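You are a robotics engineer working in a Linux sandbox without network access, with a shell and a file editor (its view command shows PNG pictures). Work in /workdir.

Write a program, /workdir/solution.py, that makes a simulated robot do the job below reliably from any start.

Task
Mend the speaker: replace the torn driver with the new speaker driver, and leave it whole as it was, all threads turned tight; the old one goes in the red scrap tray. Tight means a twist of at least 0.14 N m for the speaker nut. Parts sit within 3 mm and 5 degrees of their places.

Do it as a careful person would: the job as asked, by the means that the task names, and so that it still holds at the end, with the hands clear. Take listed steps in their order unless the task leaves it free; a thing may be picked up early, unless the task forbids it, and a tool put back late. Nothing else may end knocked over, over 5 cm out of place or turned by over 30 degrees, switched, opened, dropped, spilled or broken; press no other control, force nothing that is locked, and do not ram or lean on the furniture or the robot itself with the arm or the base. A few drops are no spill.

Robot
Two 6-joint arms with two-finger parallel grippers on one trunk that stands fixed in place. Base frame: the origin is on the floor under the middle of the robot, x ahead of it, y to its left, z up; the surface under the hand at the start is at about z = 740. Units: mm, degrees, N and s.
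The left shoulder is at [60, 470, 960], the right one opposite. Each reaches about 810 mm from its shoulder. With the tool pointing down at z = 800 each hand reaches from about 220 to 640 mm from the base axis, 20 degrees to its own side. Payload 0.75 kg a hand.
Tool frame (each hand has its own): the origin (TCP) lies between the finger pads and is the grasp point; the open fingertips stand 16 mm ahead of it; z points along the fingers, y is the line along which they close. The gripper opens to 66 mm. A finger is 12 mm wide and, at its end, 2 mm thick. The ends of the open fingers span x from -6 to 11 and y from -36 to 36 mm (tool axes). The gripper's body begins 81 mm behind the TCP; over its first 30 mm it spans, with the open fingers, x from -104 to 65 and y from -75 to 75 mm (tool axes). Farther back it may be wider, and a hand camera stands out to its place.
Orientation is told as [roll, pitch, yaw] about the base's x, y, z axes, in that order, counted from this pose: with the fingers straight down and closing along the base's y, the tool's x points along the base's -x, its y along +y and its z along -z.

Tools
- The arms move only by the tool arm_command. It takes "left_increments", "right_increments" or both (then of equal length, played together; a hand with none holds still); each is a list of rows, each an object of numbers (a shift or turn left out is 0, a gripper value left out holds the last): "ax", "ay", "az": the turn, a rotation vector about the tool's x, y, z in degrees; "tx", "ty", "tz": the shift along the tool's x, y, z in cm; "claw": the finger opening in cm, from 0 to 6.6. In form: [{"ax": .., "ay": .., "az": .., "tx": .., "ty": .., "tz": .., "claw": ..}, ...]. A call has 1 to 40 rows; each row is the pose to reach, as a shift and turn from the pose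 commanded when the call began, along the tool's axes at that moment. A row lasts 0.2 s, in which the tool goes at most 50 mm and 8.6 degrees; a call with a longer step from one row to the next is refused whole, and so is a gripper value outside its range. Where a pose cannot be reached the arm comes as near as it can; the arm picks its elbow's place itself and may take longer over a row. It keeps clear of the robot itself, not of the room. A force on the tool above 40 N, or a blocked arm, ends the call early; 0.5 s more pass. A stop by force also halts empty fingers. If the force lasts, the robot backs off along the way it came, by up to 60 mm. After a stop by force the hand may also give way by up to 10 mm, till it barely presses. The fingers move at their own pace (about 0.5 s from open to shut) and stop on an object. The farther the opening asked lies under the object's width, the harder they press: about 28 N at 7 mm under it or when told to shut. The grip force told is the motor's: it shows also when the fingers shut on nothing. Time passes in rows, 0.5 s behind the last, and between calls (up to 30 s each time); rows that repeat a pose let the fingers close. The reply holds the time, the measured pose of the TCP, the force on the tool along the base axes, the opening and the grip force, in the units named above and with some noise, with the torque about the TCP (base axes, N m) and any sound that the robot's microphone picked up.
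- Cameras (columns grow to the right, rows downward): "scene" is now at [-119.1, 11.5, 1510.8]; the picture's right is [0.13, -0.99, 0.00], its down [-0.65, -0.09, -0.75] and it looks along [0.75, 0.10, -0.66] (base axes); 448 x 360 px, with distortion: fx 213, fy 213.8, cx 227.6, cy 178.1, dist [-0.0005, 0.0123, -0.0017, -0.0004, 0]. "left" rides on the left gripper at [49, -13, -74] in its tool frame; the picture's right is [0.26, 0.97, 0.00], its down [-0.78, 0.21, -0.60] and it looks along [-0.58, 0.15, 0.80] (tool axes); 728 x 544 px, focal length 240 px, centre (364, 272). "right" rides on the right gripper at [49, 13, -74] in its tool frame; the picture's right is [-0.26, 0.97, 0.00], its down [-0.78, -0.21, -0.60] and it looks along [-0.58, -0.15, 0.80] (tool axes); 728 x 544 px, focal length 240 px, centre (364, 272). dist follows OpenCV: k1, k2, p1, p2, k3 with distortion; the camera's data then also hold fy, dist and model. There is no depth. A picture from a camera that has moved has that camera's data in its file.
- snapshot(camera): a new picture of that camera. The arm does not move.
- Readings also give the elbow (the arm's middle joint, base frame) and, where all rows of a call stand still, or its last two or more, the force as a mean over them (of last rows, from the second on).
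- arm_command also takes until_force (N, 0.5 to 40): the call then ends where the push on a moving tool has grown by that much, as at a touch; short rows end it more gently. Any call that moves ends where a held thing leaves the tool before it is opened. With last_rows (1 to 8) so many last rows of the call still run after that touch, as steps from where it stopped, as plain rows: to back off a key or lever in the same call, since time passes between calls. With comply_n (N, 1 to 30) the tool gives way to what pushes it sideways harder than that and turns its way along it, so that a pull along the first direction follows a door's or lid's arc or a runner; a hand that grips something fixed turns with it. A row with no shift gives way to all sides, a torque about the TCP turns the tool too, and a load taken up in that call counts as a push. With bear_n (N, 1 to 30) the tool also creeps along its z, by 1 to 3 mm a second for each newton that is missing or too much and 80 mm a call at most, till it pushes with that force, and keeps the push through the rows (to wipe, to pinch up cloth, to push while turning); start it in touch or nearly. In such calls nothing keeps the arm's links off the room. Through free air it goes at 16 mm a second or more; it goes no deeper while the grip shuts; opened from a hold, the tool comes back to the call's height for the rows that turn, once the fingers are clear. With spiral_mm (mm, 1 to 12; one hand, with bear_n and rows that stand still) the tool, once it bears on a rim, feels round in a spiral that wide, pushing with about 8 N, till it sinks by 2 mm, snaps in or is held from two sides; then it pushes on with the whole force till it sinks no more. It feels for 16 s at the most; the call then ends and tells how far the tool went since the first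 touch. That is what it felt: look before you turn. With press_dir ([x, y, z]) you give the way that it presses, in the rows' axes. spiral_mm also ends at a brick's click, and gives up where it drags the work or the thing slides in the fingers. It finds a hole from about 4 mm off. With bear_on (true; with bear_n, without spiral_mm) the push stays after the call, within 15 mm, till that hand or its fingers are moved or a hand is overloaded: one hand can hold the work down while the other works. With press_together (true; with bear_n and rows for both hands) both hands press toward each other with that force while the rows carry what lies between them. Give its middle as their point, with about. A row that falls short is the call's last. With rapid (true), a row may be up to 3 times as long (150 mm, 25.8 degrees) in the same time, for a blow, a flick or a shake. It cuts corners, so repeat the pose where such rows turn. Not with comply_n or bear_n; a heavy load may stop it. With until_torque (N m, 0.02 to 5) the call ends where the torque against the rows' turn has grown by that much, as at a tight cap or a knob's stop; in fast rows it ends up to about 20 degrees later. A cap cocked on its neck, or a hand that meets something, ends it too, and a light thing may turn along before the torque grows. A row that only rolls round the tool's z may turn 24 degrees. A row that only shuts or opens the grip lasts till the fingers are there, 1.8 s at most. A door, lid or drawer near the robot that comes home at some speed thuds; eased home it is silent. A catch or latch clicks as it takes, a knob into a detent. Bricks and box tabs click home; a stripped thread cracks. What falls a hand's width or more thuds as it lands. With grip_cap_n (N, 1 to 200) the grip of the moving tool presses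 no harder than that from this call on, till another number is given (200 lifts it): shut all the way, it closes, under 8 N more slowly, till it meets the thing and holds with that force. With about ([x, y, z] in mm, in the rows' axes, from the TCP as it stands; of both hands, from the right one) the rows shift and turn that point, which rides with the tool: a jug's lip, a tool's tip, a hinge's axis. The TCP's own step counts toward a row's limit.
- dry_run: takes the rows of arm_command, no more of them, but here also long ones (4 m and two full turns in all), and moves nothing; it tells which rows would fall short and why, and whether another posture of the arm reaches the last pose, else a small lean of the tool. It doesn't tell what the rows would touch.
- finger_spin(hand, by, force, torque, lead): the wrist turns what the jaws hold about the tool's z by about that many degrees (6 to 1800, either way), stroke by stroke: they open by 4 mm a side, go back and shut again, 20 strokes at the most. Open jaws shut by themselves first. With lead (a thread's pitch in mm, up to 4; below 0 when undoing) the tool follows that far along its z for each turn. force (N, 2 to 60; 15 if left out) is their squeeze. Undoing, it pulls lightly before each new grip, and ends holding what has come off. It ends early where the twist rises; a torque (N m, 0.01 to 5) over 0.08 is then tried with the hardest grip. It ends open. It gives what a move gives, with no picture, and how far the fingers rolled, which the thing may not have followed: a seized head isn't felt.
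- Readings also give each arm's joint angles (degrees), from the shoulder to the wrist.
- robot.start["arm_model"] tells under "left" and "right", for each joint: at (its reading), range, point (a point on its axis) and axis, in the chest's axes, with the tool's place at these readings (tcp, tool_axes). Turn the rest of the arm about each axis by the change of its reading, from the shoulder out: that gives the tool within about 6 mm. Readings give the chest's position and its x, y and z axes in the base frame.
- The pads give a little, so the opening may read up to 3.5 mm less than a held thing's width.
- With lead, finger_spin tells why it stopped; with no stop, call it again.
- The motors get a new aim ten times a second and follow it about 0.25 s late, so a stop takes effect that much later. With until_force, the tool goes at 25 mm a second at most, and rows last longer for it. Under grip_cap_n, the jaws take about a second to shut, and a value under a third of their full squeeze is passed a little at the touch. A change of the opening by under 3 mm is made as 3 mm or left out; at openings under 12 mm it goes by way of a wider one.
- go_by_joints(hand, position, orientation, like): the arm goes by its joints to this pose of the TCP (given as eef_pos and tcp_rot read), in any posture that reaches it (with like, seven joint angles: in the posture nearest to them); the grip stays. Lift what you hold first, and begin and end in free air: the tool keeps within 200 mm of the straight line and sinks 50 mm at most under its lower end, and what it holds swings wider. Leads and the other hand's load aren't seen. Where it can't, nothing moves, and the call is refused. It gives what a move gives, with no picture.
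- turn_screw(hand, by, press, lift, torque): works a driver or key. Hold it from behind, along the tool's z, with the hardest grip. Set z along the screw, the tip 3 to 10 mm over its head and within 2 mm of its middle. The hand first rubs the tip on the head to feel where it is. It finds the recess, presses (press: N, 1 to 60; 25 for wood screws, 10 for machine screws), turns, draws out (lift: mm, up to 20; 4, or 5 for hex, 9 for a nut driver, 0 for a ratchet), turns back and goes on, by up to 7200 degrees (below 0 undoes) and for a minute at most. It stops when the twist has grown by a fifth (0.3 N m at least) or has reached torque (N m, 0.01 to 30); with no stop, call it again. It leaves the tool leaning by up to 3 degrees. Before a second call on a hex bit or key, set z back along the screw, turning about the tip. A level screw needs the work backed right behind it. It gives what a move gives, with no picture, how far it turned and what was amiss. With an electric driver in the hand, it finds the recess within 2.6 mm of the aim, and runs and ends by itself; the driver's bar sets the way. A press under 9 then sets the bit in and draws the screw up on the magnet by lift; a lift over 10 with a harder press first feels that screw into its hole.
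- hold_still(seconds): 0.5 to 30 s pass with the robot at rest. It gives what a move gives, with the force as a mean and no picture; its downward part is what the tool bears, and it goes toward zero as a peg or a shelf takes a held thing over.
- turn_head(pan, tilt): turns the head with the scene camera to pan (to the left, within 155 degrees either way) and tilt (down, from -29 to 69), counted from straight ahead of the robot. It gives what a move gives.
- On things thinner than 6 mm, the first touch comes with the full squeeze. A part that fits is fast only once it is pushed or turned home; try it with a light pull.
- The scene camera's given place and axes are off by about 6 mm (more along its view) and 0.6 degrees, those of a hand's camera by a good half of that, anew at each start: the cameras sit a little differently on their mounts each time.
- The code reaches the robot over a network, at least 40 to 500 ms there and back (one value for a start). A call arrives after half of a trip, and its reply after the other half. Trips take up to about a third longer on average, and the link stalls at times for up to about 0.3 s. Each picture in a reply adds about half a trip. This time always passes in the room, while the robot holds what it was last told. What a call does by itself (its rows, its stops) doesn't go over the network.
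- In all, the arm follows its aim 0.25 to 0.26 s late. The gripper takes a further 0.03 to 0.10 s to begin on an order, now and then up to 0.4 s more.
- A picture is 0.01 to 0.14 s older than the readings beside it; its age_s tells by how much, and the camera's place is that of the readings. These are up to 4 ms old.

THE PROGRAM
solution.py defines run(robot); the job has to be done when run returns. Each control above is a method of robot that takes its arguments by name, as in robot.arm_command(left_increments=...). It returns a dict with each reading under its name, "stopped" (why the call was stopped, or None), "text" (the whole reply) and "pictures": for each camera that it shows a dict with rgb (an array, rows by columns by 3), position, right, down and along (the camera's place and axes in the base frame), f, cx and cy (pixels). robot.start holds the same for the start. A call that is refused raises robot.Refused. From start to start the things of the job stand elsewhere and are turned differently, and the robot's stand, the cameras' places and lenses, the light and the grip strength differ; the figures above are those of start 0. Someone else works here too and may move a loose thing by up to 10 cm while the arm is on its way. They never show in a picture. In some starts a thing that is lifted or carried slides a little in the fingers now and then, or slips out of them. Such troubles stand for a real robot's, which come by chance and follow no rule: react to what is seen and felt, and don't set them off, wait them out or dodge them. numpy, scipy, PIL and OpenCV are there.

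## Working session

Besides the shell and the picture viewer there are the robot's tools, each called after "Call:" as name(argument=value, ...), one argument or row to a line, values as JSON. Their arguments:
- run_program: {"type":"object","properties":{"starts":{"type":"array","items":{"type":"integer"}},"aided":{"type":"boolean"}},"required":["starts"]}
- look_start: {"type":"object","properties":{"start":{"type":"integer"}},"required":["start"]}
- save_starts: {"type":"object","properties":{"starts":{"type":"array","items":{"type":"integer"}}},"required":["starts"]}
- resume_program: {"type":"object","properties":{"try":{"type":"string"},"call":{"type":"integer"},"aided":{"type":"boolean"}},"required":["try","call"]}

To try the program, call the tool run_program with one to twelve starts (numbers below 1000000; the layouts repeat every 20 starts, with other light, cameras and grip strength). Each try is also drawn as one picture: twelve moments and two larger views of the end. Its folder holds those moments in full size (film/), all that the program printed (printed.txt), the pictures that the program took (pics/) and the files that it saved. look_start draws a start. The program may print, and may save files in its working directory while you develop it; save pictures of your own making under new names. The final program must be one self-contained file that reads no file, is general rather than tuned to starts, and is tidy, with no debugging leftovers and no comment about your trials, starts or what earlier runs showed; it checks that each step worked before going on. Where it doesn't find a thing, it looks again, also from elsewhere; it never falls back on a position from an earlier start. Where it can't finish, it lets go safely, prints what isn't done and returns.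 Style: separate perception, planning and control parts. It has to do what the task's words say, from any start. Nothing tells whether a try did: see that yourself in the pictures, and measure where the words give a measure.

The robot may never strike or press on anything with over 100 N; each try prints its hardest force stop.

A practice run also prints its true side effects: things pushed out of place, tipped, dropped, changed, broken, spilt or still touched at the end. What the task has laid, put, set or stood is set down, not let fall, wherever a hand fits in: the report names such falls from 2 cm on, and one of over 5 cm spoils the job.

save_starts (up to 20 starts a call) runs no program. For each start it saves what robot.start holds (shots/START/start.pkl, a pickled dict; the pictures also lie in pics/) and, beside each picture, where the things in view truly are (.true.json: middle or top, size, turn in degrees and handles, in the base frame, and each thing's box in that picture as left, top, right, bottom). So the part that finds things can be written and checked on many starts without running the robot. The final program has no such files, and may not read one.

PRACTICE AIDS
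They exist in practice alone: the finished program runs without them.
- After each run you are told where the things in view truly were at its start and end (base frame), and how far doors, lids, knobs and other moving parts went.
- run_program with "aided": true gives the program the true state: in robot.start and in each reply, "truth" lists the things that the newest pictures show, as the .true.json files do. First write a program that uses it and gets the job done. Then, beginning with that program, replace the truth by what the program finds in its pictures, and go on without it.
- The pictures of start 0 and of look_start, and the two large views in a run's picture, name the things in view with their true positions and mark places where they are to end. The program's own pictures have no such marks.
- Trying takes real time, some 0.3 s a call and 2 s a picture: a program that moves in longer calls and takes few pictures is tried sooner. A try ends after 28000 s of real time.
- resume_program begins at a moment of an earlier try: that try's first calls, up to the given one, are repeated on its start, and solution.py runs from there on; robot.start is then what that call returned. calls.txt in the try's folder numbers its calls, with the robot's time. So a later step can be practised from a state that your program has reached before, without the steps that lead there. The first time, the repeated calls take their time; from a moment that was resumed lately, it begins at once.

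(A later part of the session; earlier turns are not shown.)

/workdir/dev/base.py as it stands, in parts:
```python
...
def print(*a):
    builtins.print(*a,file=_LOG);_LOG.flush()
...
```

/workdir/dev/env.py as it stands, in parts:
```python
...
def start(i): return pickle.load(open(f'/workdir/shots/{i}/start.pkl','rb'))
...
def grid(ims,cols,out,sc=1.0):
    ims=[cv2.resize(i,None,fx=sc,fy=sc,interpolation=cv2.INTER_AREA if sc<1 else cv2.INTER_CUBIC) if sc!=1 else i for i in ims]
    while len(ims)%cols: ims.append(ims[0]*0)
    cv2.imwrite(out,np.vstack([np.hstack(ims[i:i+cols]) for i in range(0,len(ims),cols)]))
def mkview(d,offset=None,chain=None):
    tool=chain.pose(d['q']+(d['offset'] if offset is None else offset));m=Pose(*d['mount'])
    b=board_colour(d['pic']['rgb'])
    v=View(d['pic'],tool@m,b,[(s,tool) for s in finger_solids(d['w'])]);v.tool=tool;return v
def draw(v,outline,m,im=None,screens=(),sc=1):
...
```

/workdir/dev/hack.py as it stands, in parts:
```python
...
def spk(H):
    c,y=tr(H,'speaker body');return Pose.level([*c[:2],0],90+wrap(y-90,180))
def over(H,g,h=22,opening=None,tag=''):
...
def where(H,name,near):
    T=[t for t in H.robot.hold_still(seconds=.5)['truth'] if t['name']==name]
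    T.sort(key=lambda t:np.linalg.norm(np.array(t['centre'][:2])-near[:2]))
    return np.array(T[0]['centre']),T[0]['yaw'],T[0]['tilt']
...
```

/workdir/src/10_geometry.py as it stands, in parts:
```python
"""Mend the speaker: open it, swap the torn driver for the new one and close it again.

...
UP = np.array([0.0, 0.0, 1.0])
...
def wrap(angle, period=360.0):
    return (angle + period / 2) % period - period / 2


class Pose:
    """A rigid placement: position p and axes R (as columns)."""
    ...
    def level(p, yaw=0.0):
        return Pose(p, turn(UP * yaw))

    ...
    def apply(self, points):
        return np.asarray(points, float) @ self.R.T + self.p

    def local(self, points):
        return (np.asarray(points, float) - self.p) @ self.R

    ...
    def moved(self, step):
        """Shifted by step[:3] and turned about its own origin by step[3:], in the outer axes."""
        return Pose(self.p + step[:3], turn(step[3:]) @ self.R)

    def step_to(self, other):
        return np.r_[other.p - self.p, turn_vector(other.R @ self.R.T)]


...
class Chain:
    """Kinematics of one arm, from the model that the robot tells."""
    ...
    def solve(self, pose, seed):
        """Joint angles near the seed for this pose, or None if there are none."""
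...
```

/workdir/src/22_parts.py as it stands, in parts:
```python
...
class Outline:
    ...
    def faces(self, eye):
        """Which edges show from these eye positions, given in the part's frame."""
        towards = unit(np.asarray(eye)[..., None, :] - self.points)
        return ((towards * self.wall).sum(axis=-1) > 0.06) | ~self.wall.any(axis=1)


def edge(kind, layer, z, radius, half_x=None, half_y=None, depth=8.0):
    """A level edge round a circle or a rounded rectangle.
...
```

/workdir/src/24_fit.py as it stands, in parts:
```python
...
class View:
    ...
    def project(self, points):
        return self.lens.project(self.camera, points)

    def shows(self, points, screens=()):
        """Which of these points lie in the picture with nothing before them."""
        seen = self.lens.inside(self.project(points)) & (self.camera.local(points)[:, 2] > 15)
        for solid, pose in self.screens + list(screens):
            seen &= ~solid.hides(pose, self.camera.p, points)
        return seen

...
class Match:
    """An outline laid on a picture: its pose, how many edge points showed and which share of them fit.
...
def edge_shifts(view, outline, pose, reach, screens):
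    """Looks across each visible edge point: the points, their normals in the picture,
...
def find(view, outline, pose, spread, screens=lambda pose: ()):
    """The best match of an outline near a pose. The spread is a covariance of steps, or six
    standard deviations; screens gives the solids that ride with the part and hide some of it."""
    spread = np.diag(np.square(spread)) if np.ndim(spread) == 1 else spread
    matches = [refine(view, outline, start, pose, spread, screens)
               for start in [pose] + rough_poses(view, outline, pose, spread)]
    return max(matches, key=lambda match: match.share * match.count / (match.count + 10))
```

View /workdir/pics/a.png

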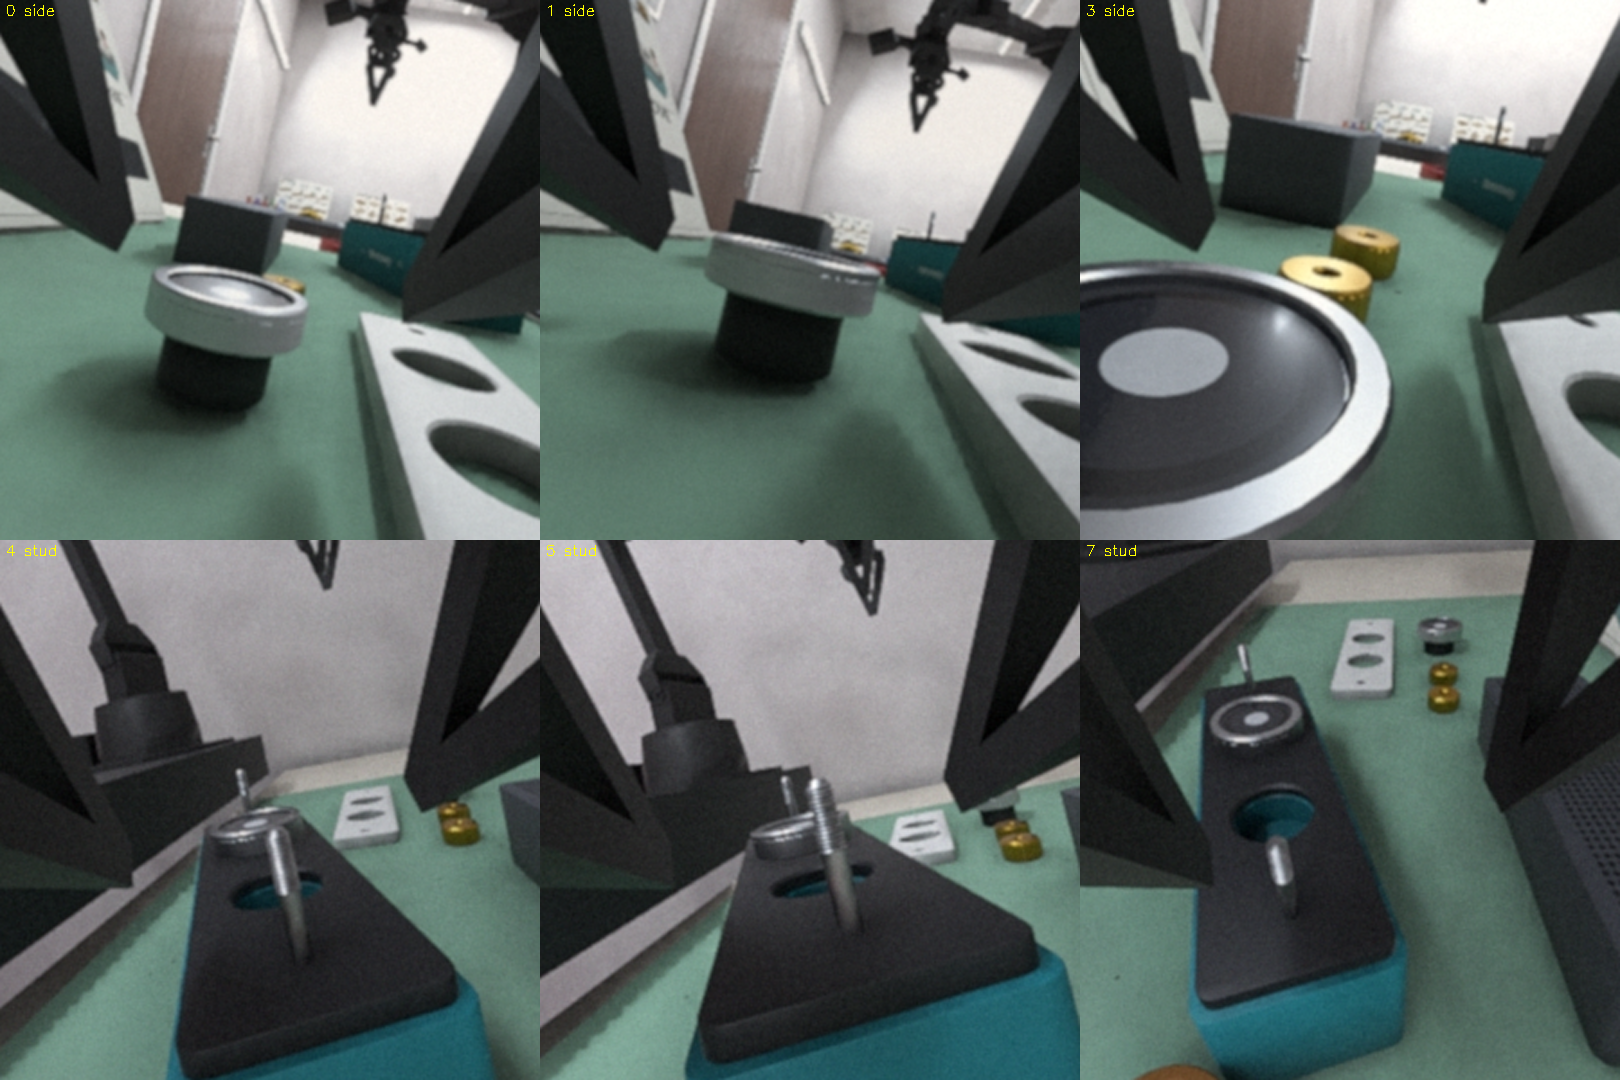

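```bash
cd /workdir; cat > dev/dims.py <<'E'
exec(open('/workdir/dev/env.py').read())
st=start(12);C={s:Chain(st,s) for s in('left','right')}
DD={k:pickle.load(open(f'runs/{k:03d}_start12/data.pkl','rb')) for k in(12,16,17,18)}
def fitdims(build,P0,name,pics,z=750,pick=0,spread=[4,4,3,1,1,2],out='a',sc=1,inhand=False):
    V=[];keys=list(P0);p=np.array([P0[k] for k in keys],float);B=lambda p:build(**dict(zip(keys,p)))
    for k,i in pics:
        d=DD[k][i];v=mkview(d,chain=C[d['side']]);T=[t for t in d['truth'] if t['name']==name]
        T.sort(key=lambda t:np.linalg.norm(np.array(t['centre'])-v.tool.p));t=T[0]
        pose=Pose.level([*t['centre'][:2],t['foot_top_z'][0] if z is None else z],t['yaw'])
        if name=='speaker body': pose=Pose.level(pose.p,90+wrap(t['yaw']-90,180))
        m=find(v,B(p),pose,spread);V.append([v,m.pose,pose])
    for it in range(8):
        O=B(p);dO=[(B(p+1e-3*e).points-O.points)/1e-3 for e in np.eye(len(p))];H=np.eye(len(p))/3**2;g=H@(np.array(list(P0.values()))-p);st_=[]
        for w in V:
            v,pose,pr=w;k=np.where(O.faces(pose.local(v.camera.p)))[0];k=k[v.shows(pose.apply(O.points[k]))]
            P,n,s,f=edge_shifts(v,O,pose,4 if it<3 else 2.5,());uv=v.project(P)
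            ways=list(np.eye(3))+[np.radians(np.cross(a,P-pose.p)) for a in np.eye(3)]+[d[k]@pose.R.T for d in dO]
            J=np.array([((v.project(P+.01*a)-uv)*n).sum(1) for a in ways]).T*100
            W=f/(1+(s/(1.5 if it<3 else .7))**2)/.5**2;A=J.T@(J*W[:,None]);b=J.T@(W*s)
            S=np.diag(1/np.square(spread));A[:6,:6]+=S;b[:6]-=S@pr.step_to(pose)
            K=np.linalg.inv(A[:6,:6]);H+=A[6:,6:]-A[6:,:6]@K@A[:6,6:];g+=b[6:]-A[6:,:6]@K@b[:6];st_.append((K,A,b))
        dp=np.linalg.solve(H,g);p+=dp
        for w,(K,A,b) in zip(V,st_): w[1]=w[1].moved(K@(b[:6]-A[:6,6:]@dp))
    print(name,{k:(round(a,2),round(e,2)) for k,a,e in zip(keys,p.tolist(),np.sqrt(np.diag(np.linalg.inv(H))).tolist())})
    ims=[]
    for v,pose,pr in V:
        P,n,s,f=edge_shifts(v,B(p),pose,2.5,());print('  ',len(P),round((f&(abs(s)<1)).mean(),2),pr.step_to(pose))
        im=draw(v,B(p),Match(pose),sc=sc);c=(v.project(pose.p+UP*10)*sc).astype(int);r=190
        im=cv2.copyMakeBorder(im,r,r,r,r,0);c=np.clip(c,0,[727*sc,543*sc]);ims.append(cv2.rotate(im[c[1]:c[1]+2*r,c[0]:c[0]+2*r],cv2.ROTATE_180))
    grid(ims[:8],4,f'pics/{out}.png')
E
cat > /tmp/a.py <<'E'
exec(open('/workdir/dev/dims.py').read())
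def drv(ri,zi,rc,zc,zt,zf,rm): return edge('hole',BRIGHT,zi,ri,depth=2)+edge('face',BRIGHT,zc,rc,depth=4)+edge('far',SOLID,zt,19.99)+edge('foot',SOLID,zf,19.99)
fitdims(drv,dict(ri=16.1,zi=26,rc=5.5,zc=25,zt=25.5,zf=16,rm=14),'speaker driver',[(17,0),(17,1),(17,2),(18,0),(18,1),(18,2),(16,22),(16,12),(16,10)],sc=2)
def torn(ri,zi,zt,zf): return edge('hole',BROWN,zi,ri,depth=2)+edge('far',BROWN,zt,19.99,depth=2)+edge('foot',BROWN,zf,19.99,depth=2)
fitdims(torn,dict(ri=16.1,zi=26,zt=25.5,zf=16),'torn driver',[(16,i) for i in(24,28,29,30,31,32,33,34)],z=None,out='b',sc=2)
def nut(zt,zf,rh): return edge('far',BRASS,zt,11,depth=6)+edge('foot',BRASS,zf,11,depth=6)
fitdims(nut,dict(zt=12,zf=0,rh=3),'speaker nut',[(16,i) for i in(0,1,2,4,5,8,10,11)],z=None,out='c',sc=3)
E
python3 /tmp/a.py; python3 -c "
import cv2,numpy as np
cv2.imwrite('/workdir/pics/a.png',np.vstack([cv2.imread(f'/workdir/pics/{k}.png') for k in 'abc'])[::1])"
```

```text
speaker driver {'ri': (16.62, 0.05), 'zi': (23.42, 0.86), 'rc': (5.47, 0.04), 'zc': (22.23, 0.86), 'zt': (23.83, 0.85), 'zf': (13.13, 0.88), 'rm': (14.0, 3.0)}
   74 0.89 [-0.77  3.73 -5.64 -0.04  0.52 -0.  ]
   76 0.79 [ 0.68  2.85  0.35 -0.24  0.97 -0.01]
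   73 0.77 [ 1.08  2.79 -0.37 -0.18  0.29 -0.  ]
   80 0.59 [ 4.2  -1.9   2.75 -0.63  0.34  0.  ]
   79 0.3 [ 5.14 -0.31  2.75  1.38  1.14  0.08]
   78 0.81 [ 1.87  0.17  1.11 -0.83  0.68  0.01]
   72 0.74 [ 2.82  4.1  -4.53 -1.13 -0.27  0.  ]
   78 0.76 [-0.35  6.88 -6.54 -0.71 -0.92  0.01]
   78 0.78 [ 0.17  4.08 -0.04 -1.54  0.28 -0.  ]
torn driver {'ri': (16.32, 0.05), 'zi': (23.58, 0.92), 'zt': (24.29, 0.91), 'zf': (15.02, 0.98)}
   65 0.88 [-1.15  1.76 -0.43  0.33  0.29  0.  ]
   64 0.91 [-0.16  0.57  1.03 -0.32 -0.28 -0.  ]
   60 0.97 [-0.12  1.67  0.44  0.11 -0.3   0.  ]
   60 0.98 [-0.02  0.36  0.59 -0.66 -0.59 -0.  ]
   60 0.98 [-0.73  2.48 -0.51 -0.64 -0.87  0.  ]
   66 0.95 [-1.13  3.44 -0.95  0.28 -0.2   0.  ]
   64 0.97 [-1.58  4.26 -1.79  1.15  0.01  0.  ]
   62 1.0 [-2.03  3.99 -2.95 -0.01 -0.02  0.  ]
speaker nut {'zt': (9.9, 0.99), 'zf': (-1.18, 1.15), 'rh': (3.0, 3.0)}
   19 0.89 [-1.85  2.61 -2.29  0.29 -0.06 -0.  ]
   14 1.0 [-1.18  3.07 -1.59  0.3  -0.05 -0.  ]
   13 0.92 [-0.41  2.24 -0.76  0.31  0.07  0.  ]
   19 1.0 [ 1.17  2.02  0.38 -0.04  0.02  0.  ]
   18 0.94 [ 0.69  1.97 -0.03  0.05  0.01  0.  ]
   16 0.94 [0.04 0.82 0.44 0.18 0.2  0.  ]
   18 1.0 [ 1.01  1.46  0.76 -0.05  0.56  0.  ]
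   18 0.89 [ 0.57  1.93 -0.18 -0.03  0.21  0.  ]
```

View /workdir/pics/a.png

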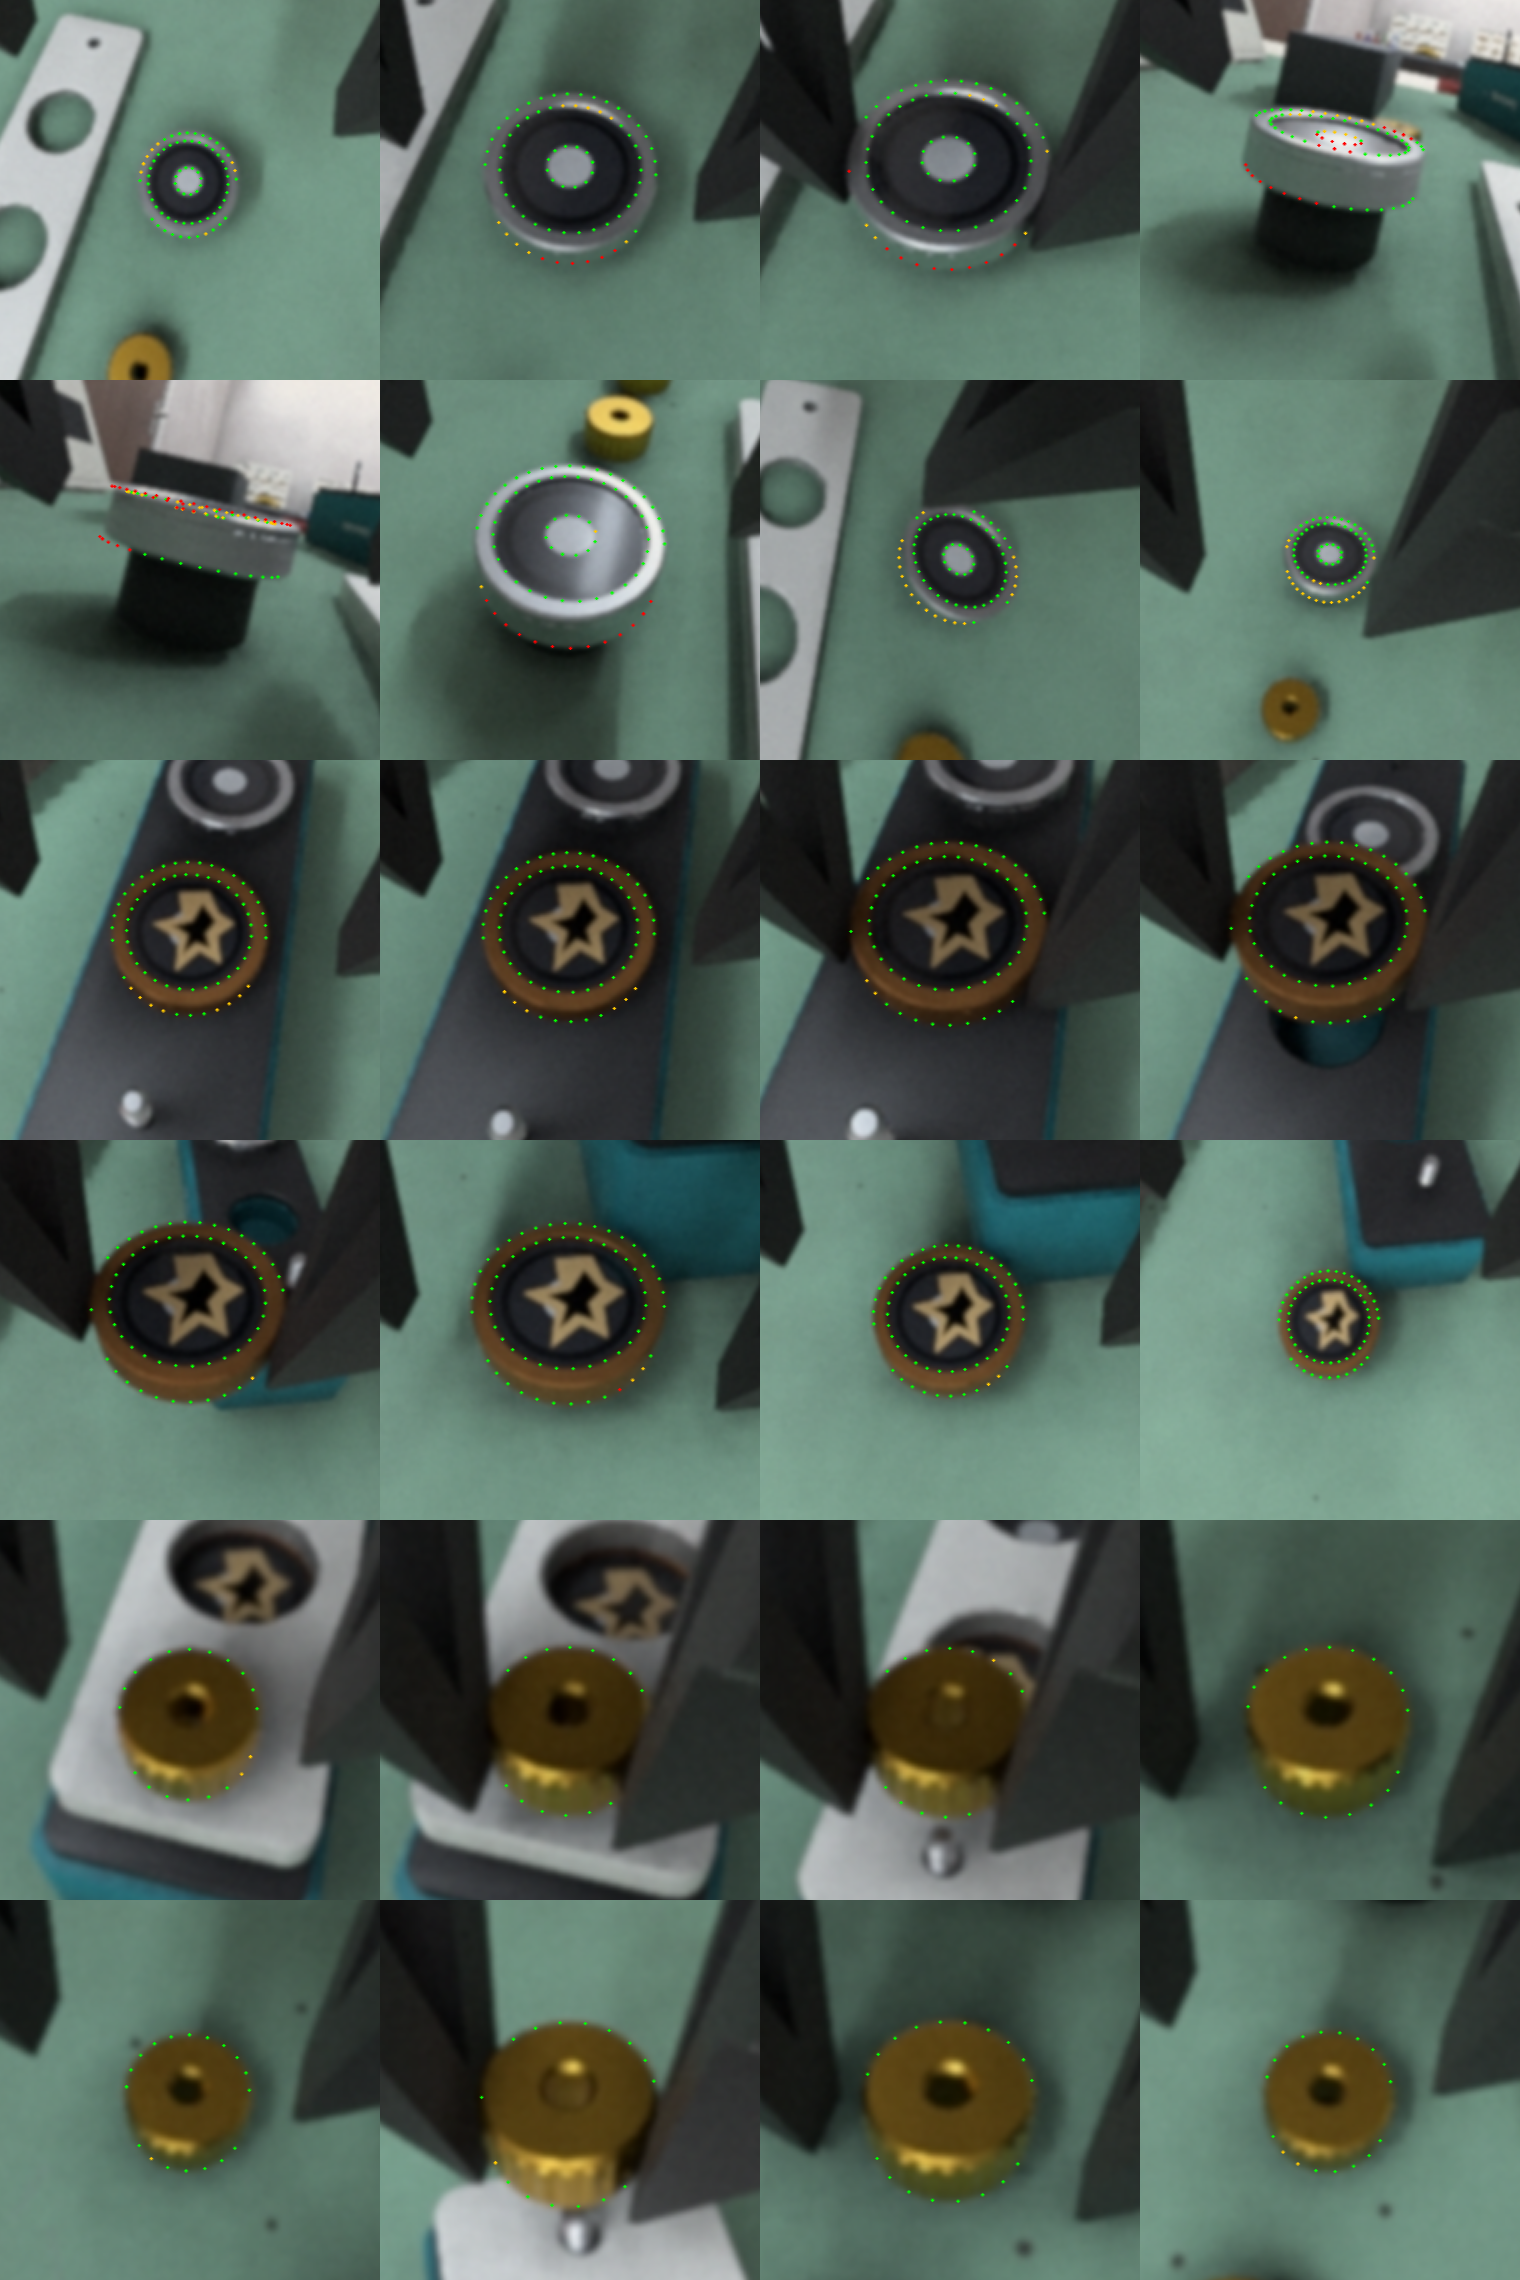

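```bash
cd /workdir; ls; wc -l src/* dev/*; cat b.sh; cat src/10_geometry.py src/05_debug.py src/20_camera.py
```

```text
b.sh
dev
lg.sh
pics
runs
shots
solution.py
src
start0
        9 src/05_debug.py
      177 src/10_geometry.py
      108 src/20_camera.py
       98 src/22_parts.py
      184 src/24_fit.py
      138 src/40_control.py
       78 dev/base.py
       35 dev/cal.py
    50416 dev/cal13.pkl
    50106 dev/cal19.pkl
    27501 dev/cal4.pkl
    50406 dev/calb13.pkl
    50097 dev/calb19.pkl
    27492 dev/calb4.pkl
       16 dev/col.py
       30 dev/dims.py
       18 dev/e1.py
       46 dev/e2.py
       14 dev/e3.py
       76 dev/ef.py
       31 dev/env.py
        9 dev/fing.pkl
       91 dev/fing.py
      130 dev/hack.py
       15 dev/lib.py
       13 dev/mont.py
       12 dev/show.py
       28 dev/state12.pkl
   257374 total
cat src/10_geometry.py src/05_debug.py src/20_camera.py src/40_control.py dev/hack.py dev/$1.py > solution.py
"""Mend the speaker: open it, swap the torn driver for the new one and close it again.

Units are mm, degrees, N and s; places are in the robot's base frame.
"""
import cv2
import numpy as np
from scipy.optimize import least_squares
from scipy.spatial import ConvexHull
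from scipy.spatial.transform import Rotation

# =============================================================================
# Geometry
# =============================================================================

UP = np.array([0.0, 0.0, 1.0])
TOOL_DOWN = np.diag([-1.0, 1.0, -1.0])


class Trouble(Exception):
    """A step did not work."""


def unit(v):
    v = np.asarray(v, float)
    return v / np.maximum(np.linalg.norm(v, axis=-1, keepdims=True), 1e-12)


def turn(vector):
    """Rotation matrix of a rotation vector in degrees."""
    return cv2.Rodrigues(np.radians(np.asarray(vector, float)))[0]


def turn_vector(matrix):
    return Rotation.from_matrix(matrix).as_rotvec(degrees=True)


def wrap(angle, period=360.0):
    return (angle + period / 2) % period - period / 2


class Pose:
    """A rigid placement: position p and axes R (as columns)."""

    def __init__(self, p=(0, 0, 0), R=None):
        self.p = np.array(p, float)
        self.R = np.eye(3) if R is None else np.array(R, float)

    @staticmethod
    def level(p, yaw=0.0):
        return Pose(p, turn(UP * yaw))

    @property
    def yaw(self):
        return float(np.degrees(np.arctan2(self.R[1, 0], self.R[0, 0])))

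    @property
    def tilt(self):
        return float(np.degrees(np.arccos(min(1.0, abs(self.R[2, 2])))))

    def __matmul__(self, other):
        return Pose(self.p + self.R @ other.p, self.R @ other.R)

    def inverse(self):
        return Pose(-self.R.T @ self.p, self.R.T)

    def apply(self, points):
        return np.asarray(points, float) @ self.R.T + self.p

    def local(self, points):
        return (np.asarray(points, float) - self.p) @ self.R

    def shifted(self, by):
        return Pose(self.p + by, self.R)

    def raised(self, by):
        return self.shifted(UP * by)

    def moved(self, step):
        """Shifted by step[:3] and turned about its own origin by step[3:], in the outer axes."""
        return Pose(self.p + step[:3], turn(step[3:]) @ self.R)

    def step_to(self, other):
        return np.r_[other.p - self.p, turn_vector(other.R @ self.R.T)]


def tool_pose(p, yaw=0.0, lean=0.0):
    """Fingers down, turned by yaw; lean swings them forward, away from the camera's side."""
    return Pose(p, turn(UP * yaw) @ turn([0, -lean, 0]) @ TOOL_DOWN)


class Solid:
    """A convex body, used to tell what it hides from a camera."""

    def __init__(self, corners, margin=0.0):
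        self.planes = ConvexHull(np.asarray(corners, float)).equations - [0, 0, 0, margin]

    @staticmethod
    def box(half_x, half_y, bottom, top, margin=0.0):
        return Solid([(x, y, z) for x in (-half_x, half_x) for y in (-half_y, half_y)
                      for z in (bottom, top)], margin)

    @staticmethod
    def drum(radius, bottom, top, margin=0.0):
        angles = np.radians(np.arange(0, 360, 30))
        return Solid([(radius * np.cos(a), radius * np.sin(a), z) for a in angles
                      for z in (bottom, top)], margin)

    def hides(self, pose, eye, points):
        eye, points = pose.local(eye), pose.local(points)
        start = self.planes[:, :3] @ eye + self.planes[:, 3]
        rate = (points - eye) @ self.planes[:, :3].T
        rate[np.abs(rate) < 1e-9] = 1e-9
        crossing = -start / rate
        enter = np.where(rate < 0, crossing, 0.0).max(axis=1)
        leave = np.where(rate > 0, crossing, 1.0).min(axis=1)
        return np.maximum(enter, 0.0) < np.minimum(leave, 1.0)


class Chain:
    """Kinematics of one arm, from the model that the robot tells."""

    JOINTS = [0, 1, 3, 4, 5, 6]

    def __init__(self, start, side):
        model = start["arm_model"][side]
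        chest = Pose(start["chest position"], np.array(start["chest axes"], float).T)
        self.rest = np.array(model["at"], float)[self.JOINTS]
        self.limits = np.array(model["range"], float)[self.JOINTS]
        self.points = chest.apply(np.array(model["point"])[self.JOINTS])
        self.axes = unit(np.array(model["axis"])[self.JOINTS] @ chest.R.T)
        u, _, v = np.linalg.svd(chest.R @ np.array(model["tool_axes"]).T)
        self.tool = Pose(chest.apply(model["tcp"]), u @ v)
        self.shoulder = self.points[1]

    def forward(self, q):
        """The tool's pose and how it changes (mm, degrees) per degree of each joint."""
        R, p = np.eye(3), np.zeros(3)
        points, axes = np.zeros((6, 3)), np.zeros((6, 3))
        for i in range(6):
            points[i], axes[i] = R @ self.points[i] + p, R @ self.axes[i]
            R = R @ turn(self.axes[i] * (q[i] - self.rest[i]))
            p = points[i] - R @ self.points[i]
        tool = Pose(p, R) @ self.tool
        return tool, np.vstack([np.radians(np.cross(axes, tool.p - points).T), axes.T])

    def pose(self, q):
        return self.forward(q)[0]

    def solve(self, pose, seed):
        """Joint angles near the seed for this pose, or None if there are none."""
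        q = np.array(seed, float)
        for _ in range(40):
            tool, jacobian = self.forward(q)
            error = tool.step_to(pose)
            if np.abs(error).max() < 2e-3:
                return q
            step = np.linalg.solve(jacobian.T @ jacobian + 1e-4 * np.eye(6), jacobian.T @ error)
            q += step * min(1.0, 20.0 / np.abs(step).max())
        return None

    def posture(self, pose):
        """The elbow-up posture for this pose, or None if it is out of reach."""
        wrist = pose.p - pose.R[:, 2] * np.linalg.norm(self.tool.p - self.points[4]) - self.shoulder
        heading = np.degrees(np.arctan2(wrist[1], wrist[0])) * np.sign(self.axes[0, 2])
        seed = np.array([heading, 20.0, 85.0, 0.0, 70.0, 0.0])
        twist = turn_vector(self.pose(seed).R.T @ pose.R)[2]
        seed[5] = twist * np.sign(self.axes[5] @ self.tool.R[:, 2])
        q = self.solve(pose, seed)
        if q is not None:
            q[[3, 5]] = wrap(q[[3, 5]])
        return q

    def slack(self, q):
        """Degrees that this posture keeps from the nearest joint limit."""
        if q is None:
            return -np.inf
        return float(min((q - self.limits[:, 0]).min(), (self.limits[:, 1] - q).min()))
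import pickle, time
_LOG = open('log.txt', 'w')
def note(*a):
    print(*a, file=_LOG); _LOG.flush()
def extra(rep):
    return ' | '.join(l for l in rep['text'].split('\n') if not l.startswith(('left_', 'right_', 'chest', 'head pan', 'time:')) and 'joints allow' not in l)
def things(rep):
    return [(t['name'].replace('speaker ',''), t['centre'], t['yaw'], t['tilt']) for t in rep.get('truth',[]) if 'centre' in t and not any(w in t['name'] for w in ('leaflet', 'board', 'tray'))]
np.set_printoptions(precision=2,suppress=True,linewidth=220)


# =============================================================================
# Perception: cameras
# =============================================================================

MIRROR = np.array([1.0, -1.0, 1.0])

# Edges of the +y finger in the tool's frame, y counted from half the opening:
# the two ends, a point in the material beside the edge, and the number of samples.
FINGER_EDGES = [
    ((-3.24, 0.64, 9.11), (-21.98, 5.81, -43.19), (3.4, 1.7, -2.9), 16),
    ((6.03, 0.02, 15.89), (0.87, -0.05, 15.76), (3.4, 1.7, -2.9), 4),
    ((8.57, 2.65, 16.30), (18.02, 21.73, -29.45), (3.4, 1.7, -2.9), 16),
    ((14.51, 7.67, -55.75), (1.51, 7.38, -55.85), (1.3, 6.9, -61.9), 6),
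    ((9.95, 6.36, -40.62), (7.48, 4.26, -25.70), (21.7, 19.6, -39.0), 8),
    ((15.13, 7.25, -48.15), (10.06, 6.58, -42.74), (21.7, 19.6, -39.0), 4),
    ((-18.02, 7.67, -65.13), (-18.11, 7.61, -59.15), (1.3, 6.9, -61.9), 4),
]
FINGER_PARTS = [
    [(-1, 0, 16), (8.5, 0, 16), (-1, 2.6, 16), (8.5, 2.6, 16), (-23, 6, -45), (15, 6, -45),
     (19, 23, -31), (-23, 27, -45)],
    [(19, 20, -29), (29, 30, -42), (29, 30, -56), (22, 8, -48), (22, 8, -70), (-23, 6, -43),
     (-23, 6, -80), (-23, 60, -80), (27, 60, -70), (27, 60, -45)],
]


def sample(image, pixels):
    pixels = np.asarray(pixels, np.float32)
    return cv2.remap(image, pixels[..., 0], pixels[..., 1], cv2.INTER_LINEAR, borderMode=cv2.BORDER_REPLICATE)


def peaks(profiles, places):
    """Where each row of profiles is highest, between its samples, and how high."""
    best = np.clip(profiles.argmax(axis=1), 1, len(places) - 2)
    before, top, after = (profiles[np.arange(len(best)), best + k] for k in (-1, 0, 1))
    part = np.clip(0.5 * (before - after) / np.minimum(before - 2 * top + after, -1e-9), -1, 1)
    return places[best] + part * (places[1] - places[0]), top


class Lens:
    """A pinhole camera; its frame has x to the right, y down and z along the view."""

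    def __init__(self, picture):
        self.f, self.centre = float(picture["f"]), np.array([picture["cx"], picture["cy"]], float)
        self.size = np.array(picture["rgb"].shape[1::-1])

    def project(self, camera, points):
        seen = camera.local(points)
        return seen[..., :2] / np.maximum(seen[..., 2:], 1.0) * self.f + self.centre

    def rays(self, camera, pixels):
        flat = (np.asarray(pixels, float) - self.centre) / self.f
        return np.concatenate([flat, np.ones_like(flat[..., :1])], axis=-1) @ camera.R.T

    def on_level(self, camera, pixels, height):
        rays = self.rays(camera, pixels)
        return camera.p + rays * (height - camera.p[2]) / np.minimum(rays[..., 2:], -1e-3)

    def inside(self, pixels, margin=4):
        return ((pixels > margin) & (pixels < self.size - 1 - margin)).all(axis=-1)


def nominal_mount(side):
    """A hand camera's place in the tool's frame, as designed."""
    sign = -1 if side == "left" else 1
    along = unit([-0.577, -0.153 * sign, 0.8025])
    down = unit(np.cross(along, [-0.256 * sign, 0.9666, 0]))
    return Pose([48.7, 12.9 * sign, -73.8], np.c_[np.cross(down, along), down, along])


def finger_samples(opening):
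    """Points on both fingers' edges, the edges' directions and points in the material."""
    rows = [np.r_[np.add(a, share * np.subtract(b, a)), unit(np.subtract(b, a)), solid]
            for a, b, solid, count in FINGER_EDGES for share in np.linspace(0, 1, count)]
    rows = np.array(rows).reshape(-1, 3, 3) + np.array([[0, 1, 0], [0, 0, 0], [0, 1, 0]]) * opening / 2
    return np.vstack([rows, rows * MIRROR]).transpose(1, 0, 2)


def finger_solids(opening):
    return [Solid((np.array(part) + [0, opening / 2, 0]) * flip, 1.0)
            for part in FINGER_PARTS for flip in (1, MIRROR)]


def fit_mount(side, picture, opening):
    """Finds a hand camera's true place from the fingers in its picture; also the share of edges found."""
    lens, nominal = Lens(picture), nominal_mount(side)
    image = cv2.GaussianBlur(picture["rgb"].max(axis=2).astype(np.float32), (0, 0), 0.7)
    points, directions, solid = finger_samples(opening)
    spread = np.array([5, 5, 5, 0.5, 0.5, 0.5])
    change = np.zeros(6)
    for reach in (40, 25, 14, 8, 4):
        mount = nominal.moved(change)
        pixels = lens.project(mount, points)
        normals = unit(lens.project(mount, points + 0.01 * directions) - pixels)[:, ::-1] * [-1, 1]
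        normals *= np.sign(((pixels - lens.project(mount, solid)) * normals).sum(axis=1))[:, None]
        places = np.arange(-reach - 2, reach + 2.01, 0.5)
        profiles = sample(image, pixels[:, None] + places[:, None] * normals[:, None])
        shifts, steps = peaks((profiles[:, 4:] - profiles[:, :-4]) * (profiles[:, :-4] < 110), places[2:-2])
        found = (steps > 14) & lens.inside(pixels)
        targets = pixels + shifts[:, None] * normals

        def misses(x):
            gaps = ((lens.project(nominal.moved(x), points) - targets) * normals).sum(axis=1)
            return np.r_[gaps[found], 0.5 * x / spread]

        change = least_squares(misses, change, loss="cauchy", f_scale=max(reach / 4, 0.5)).x
    return nominal.moved(change), float((np.abs(misses(change)[:-6]) < 1.0).sum() / len(points))
```

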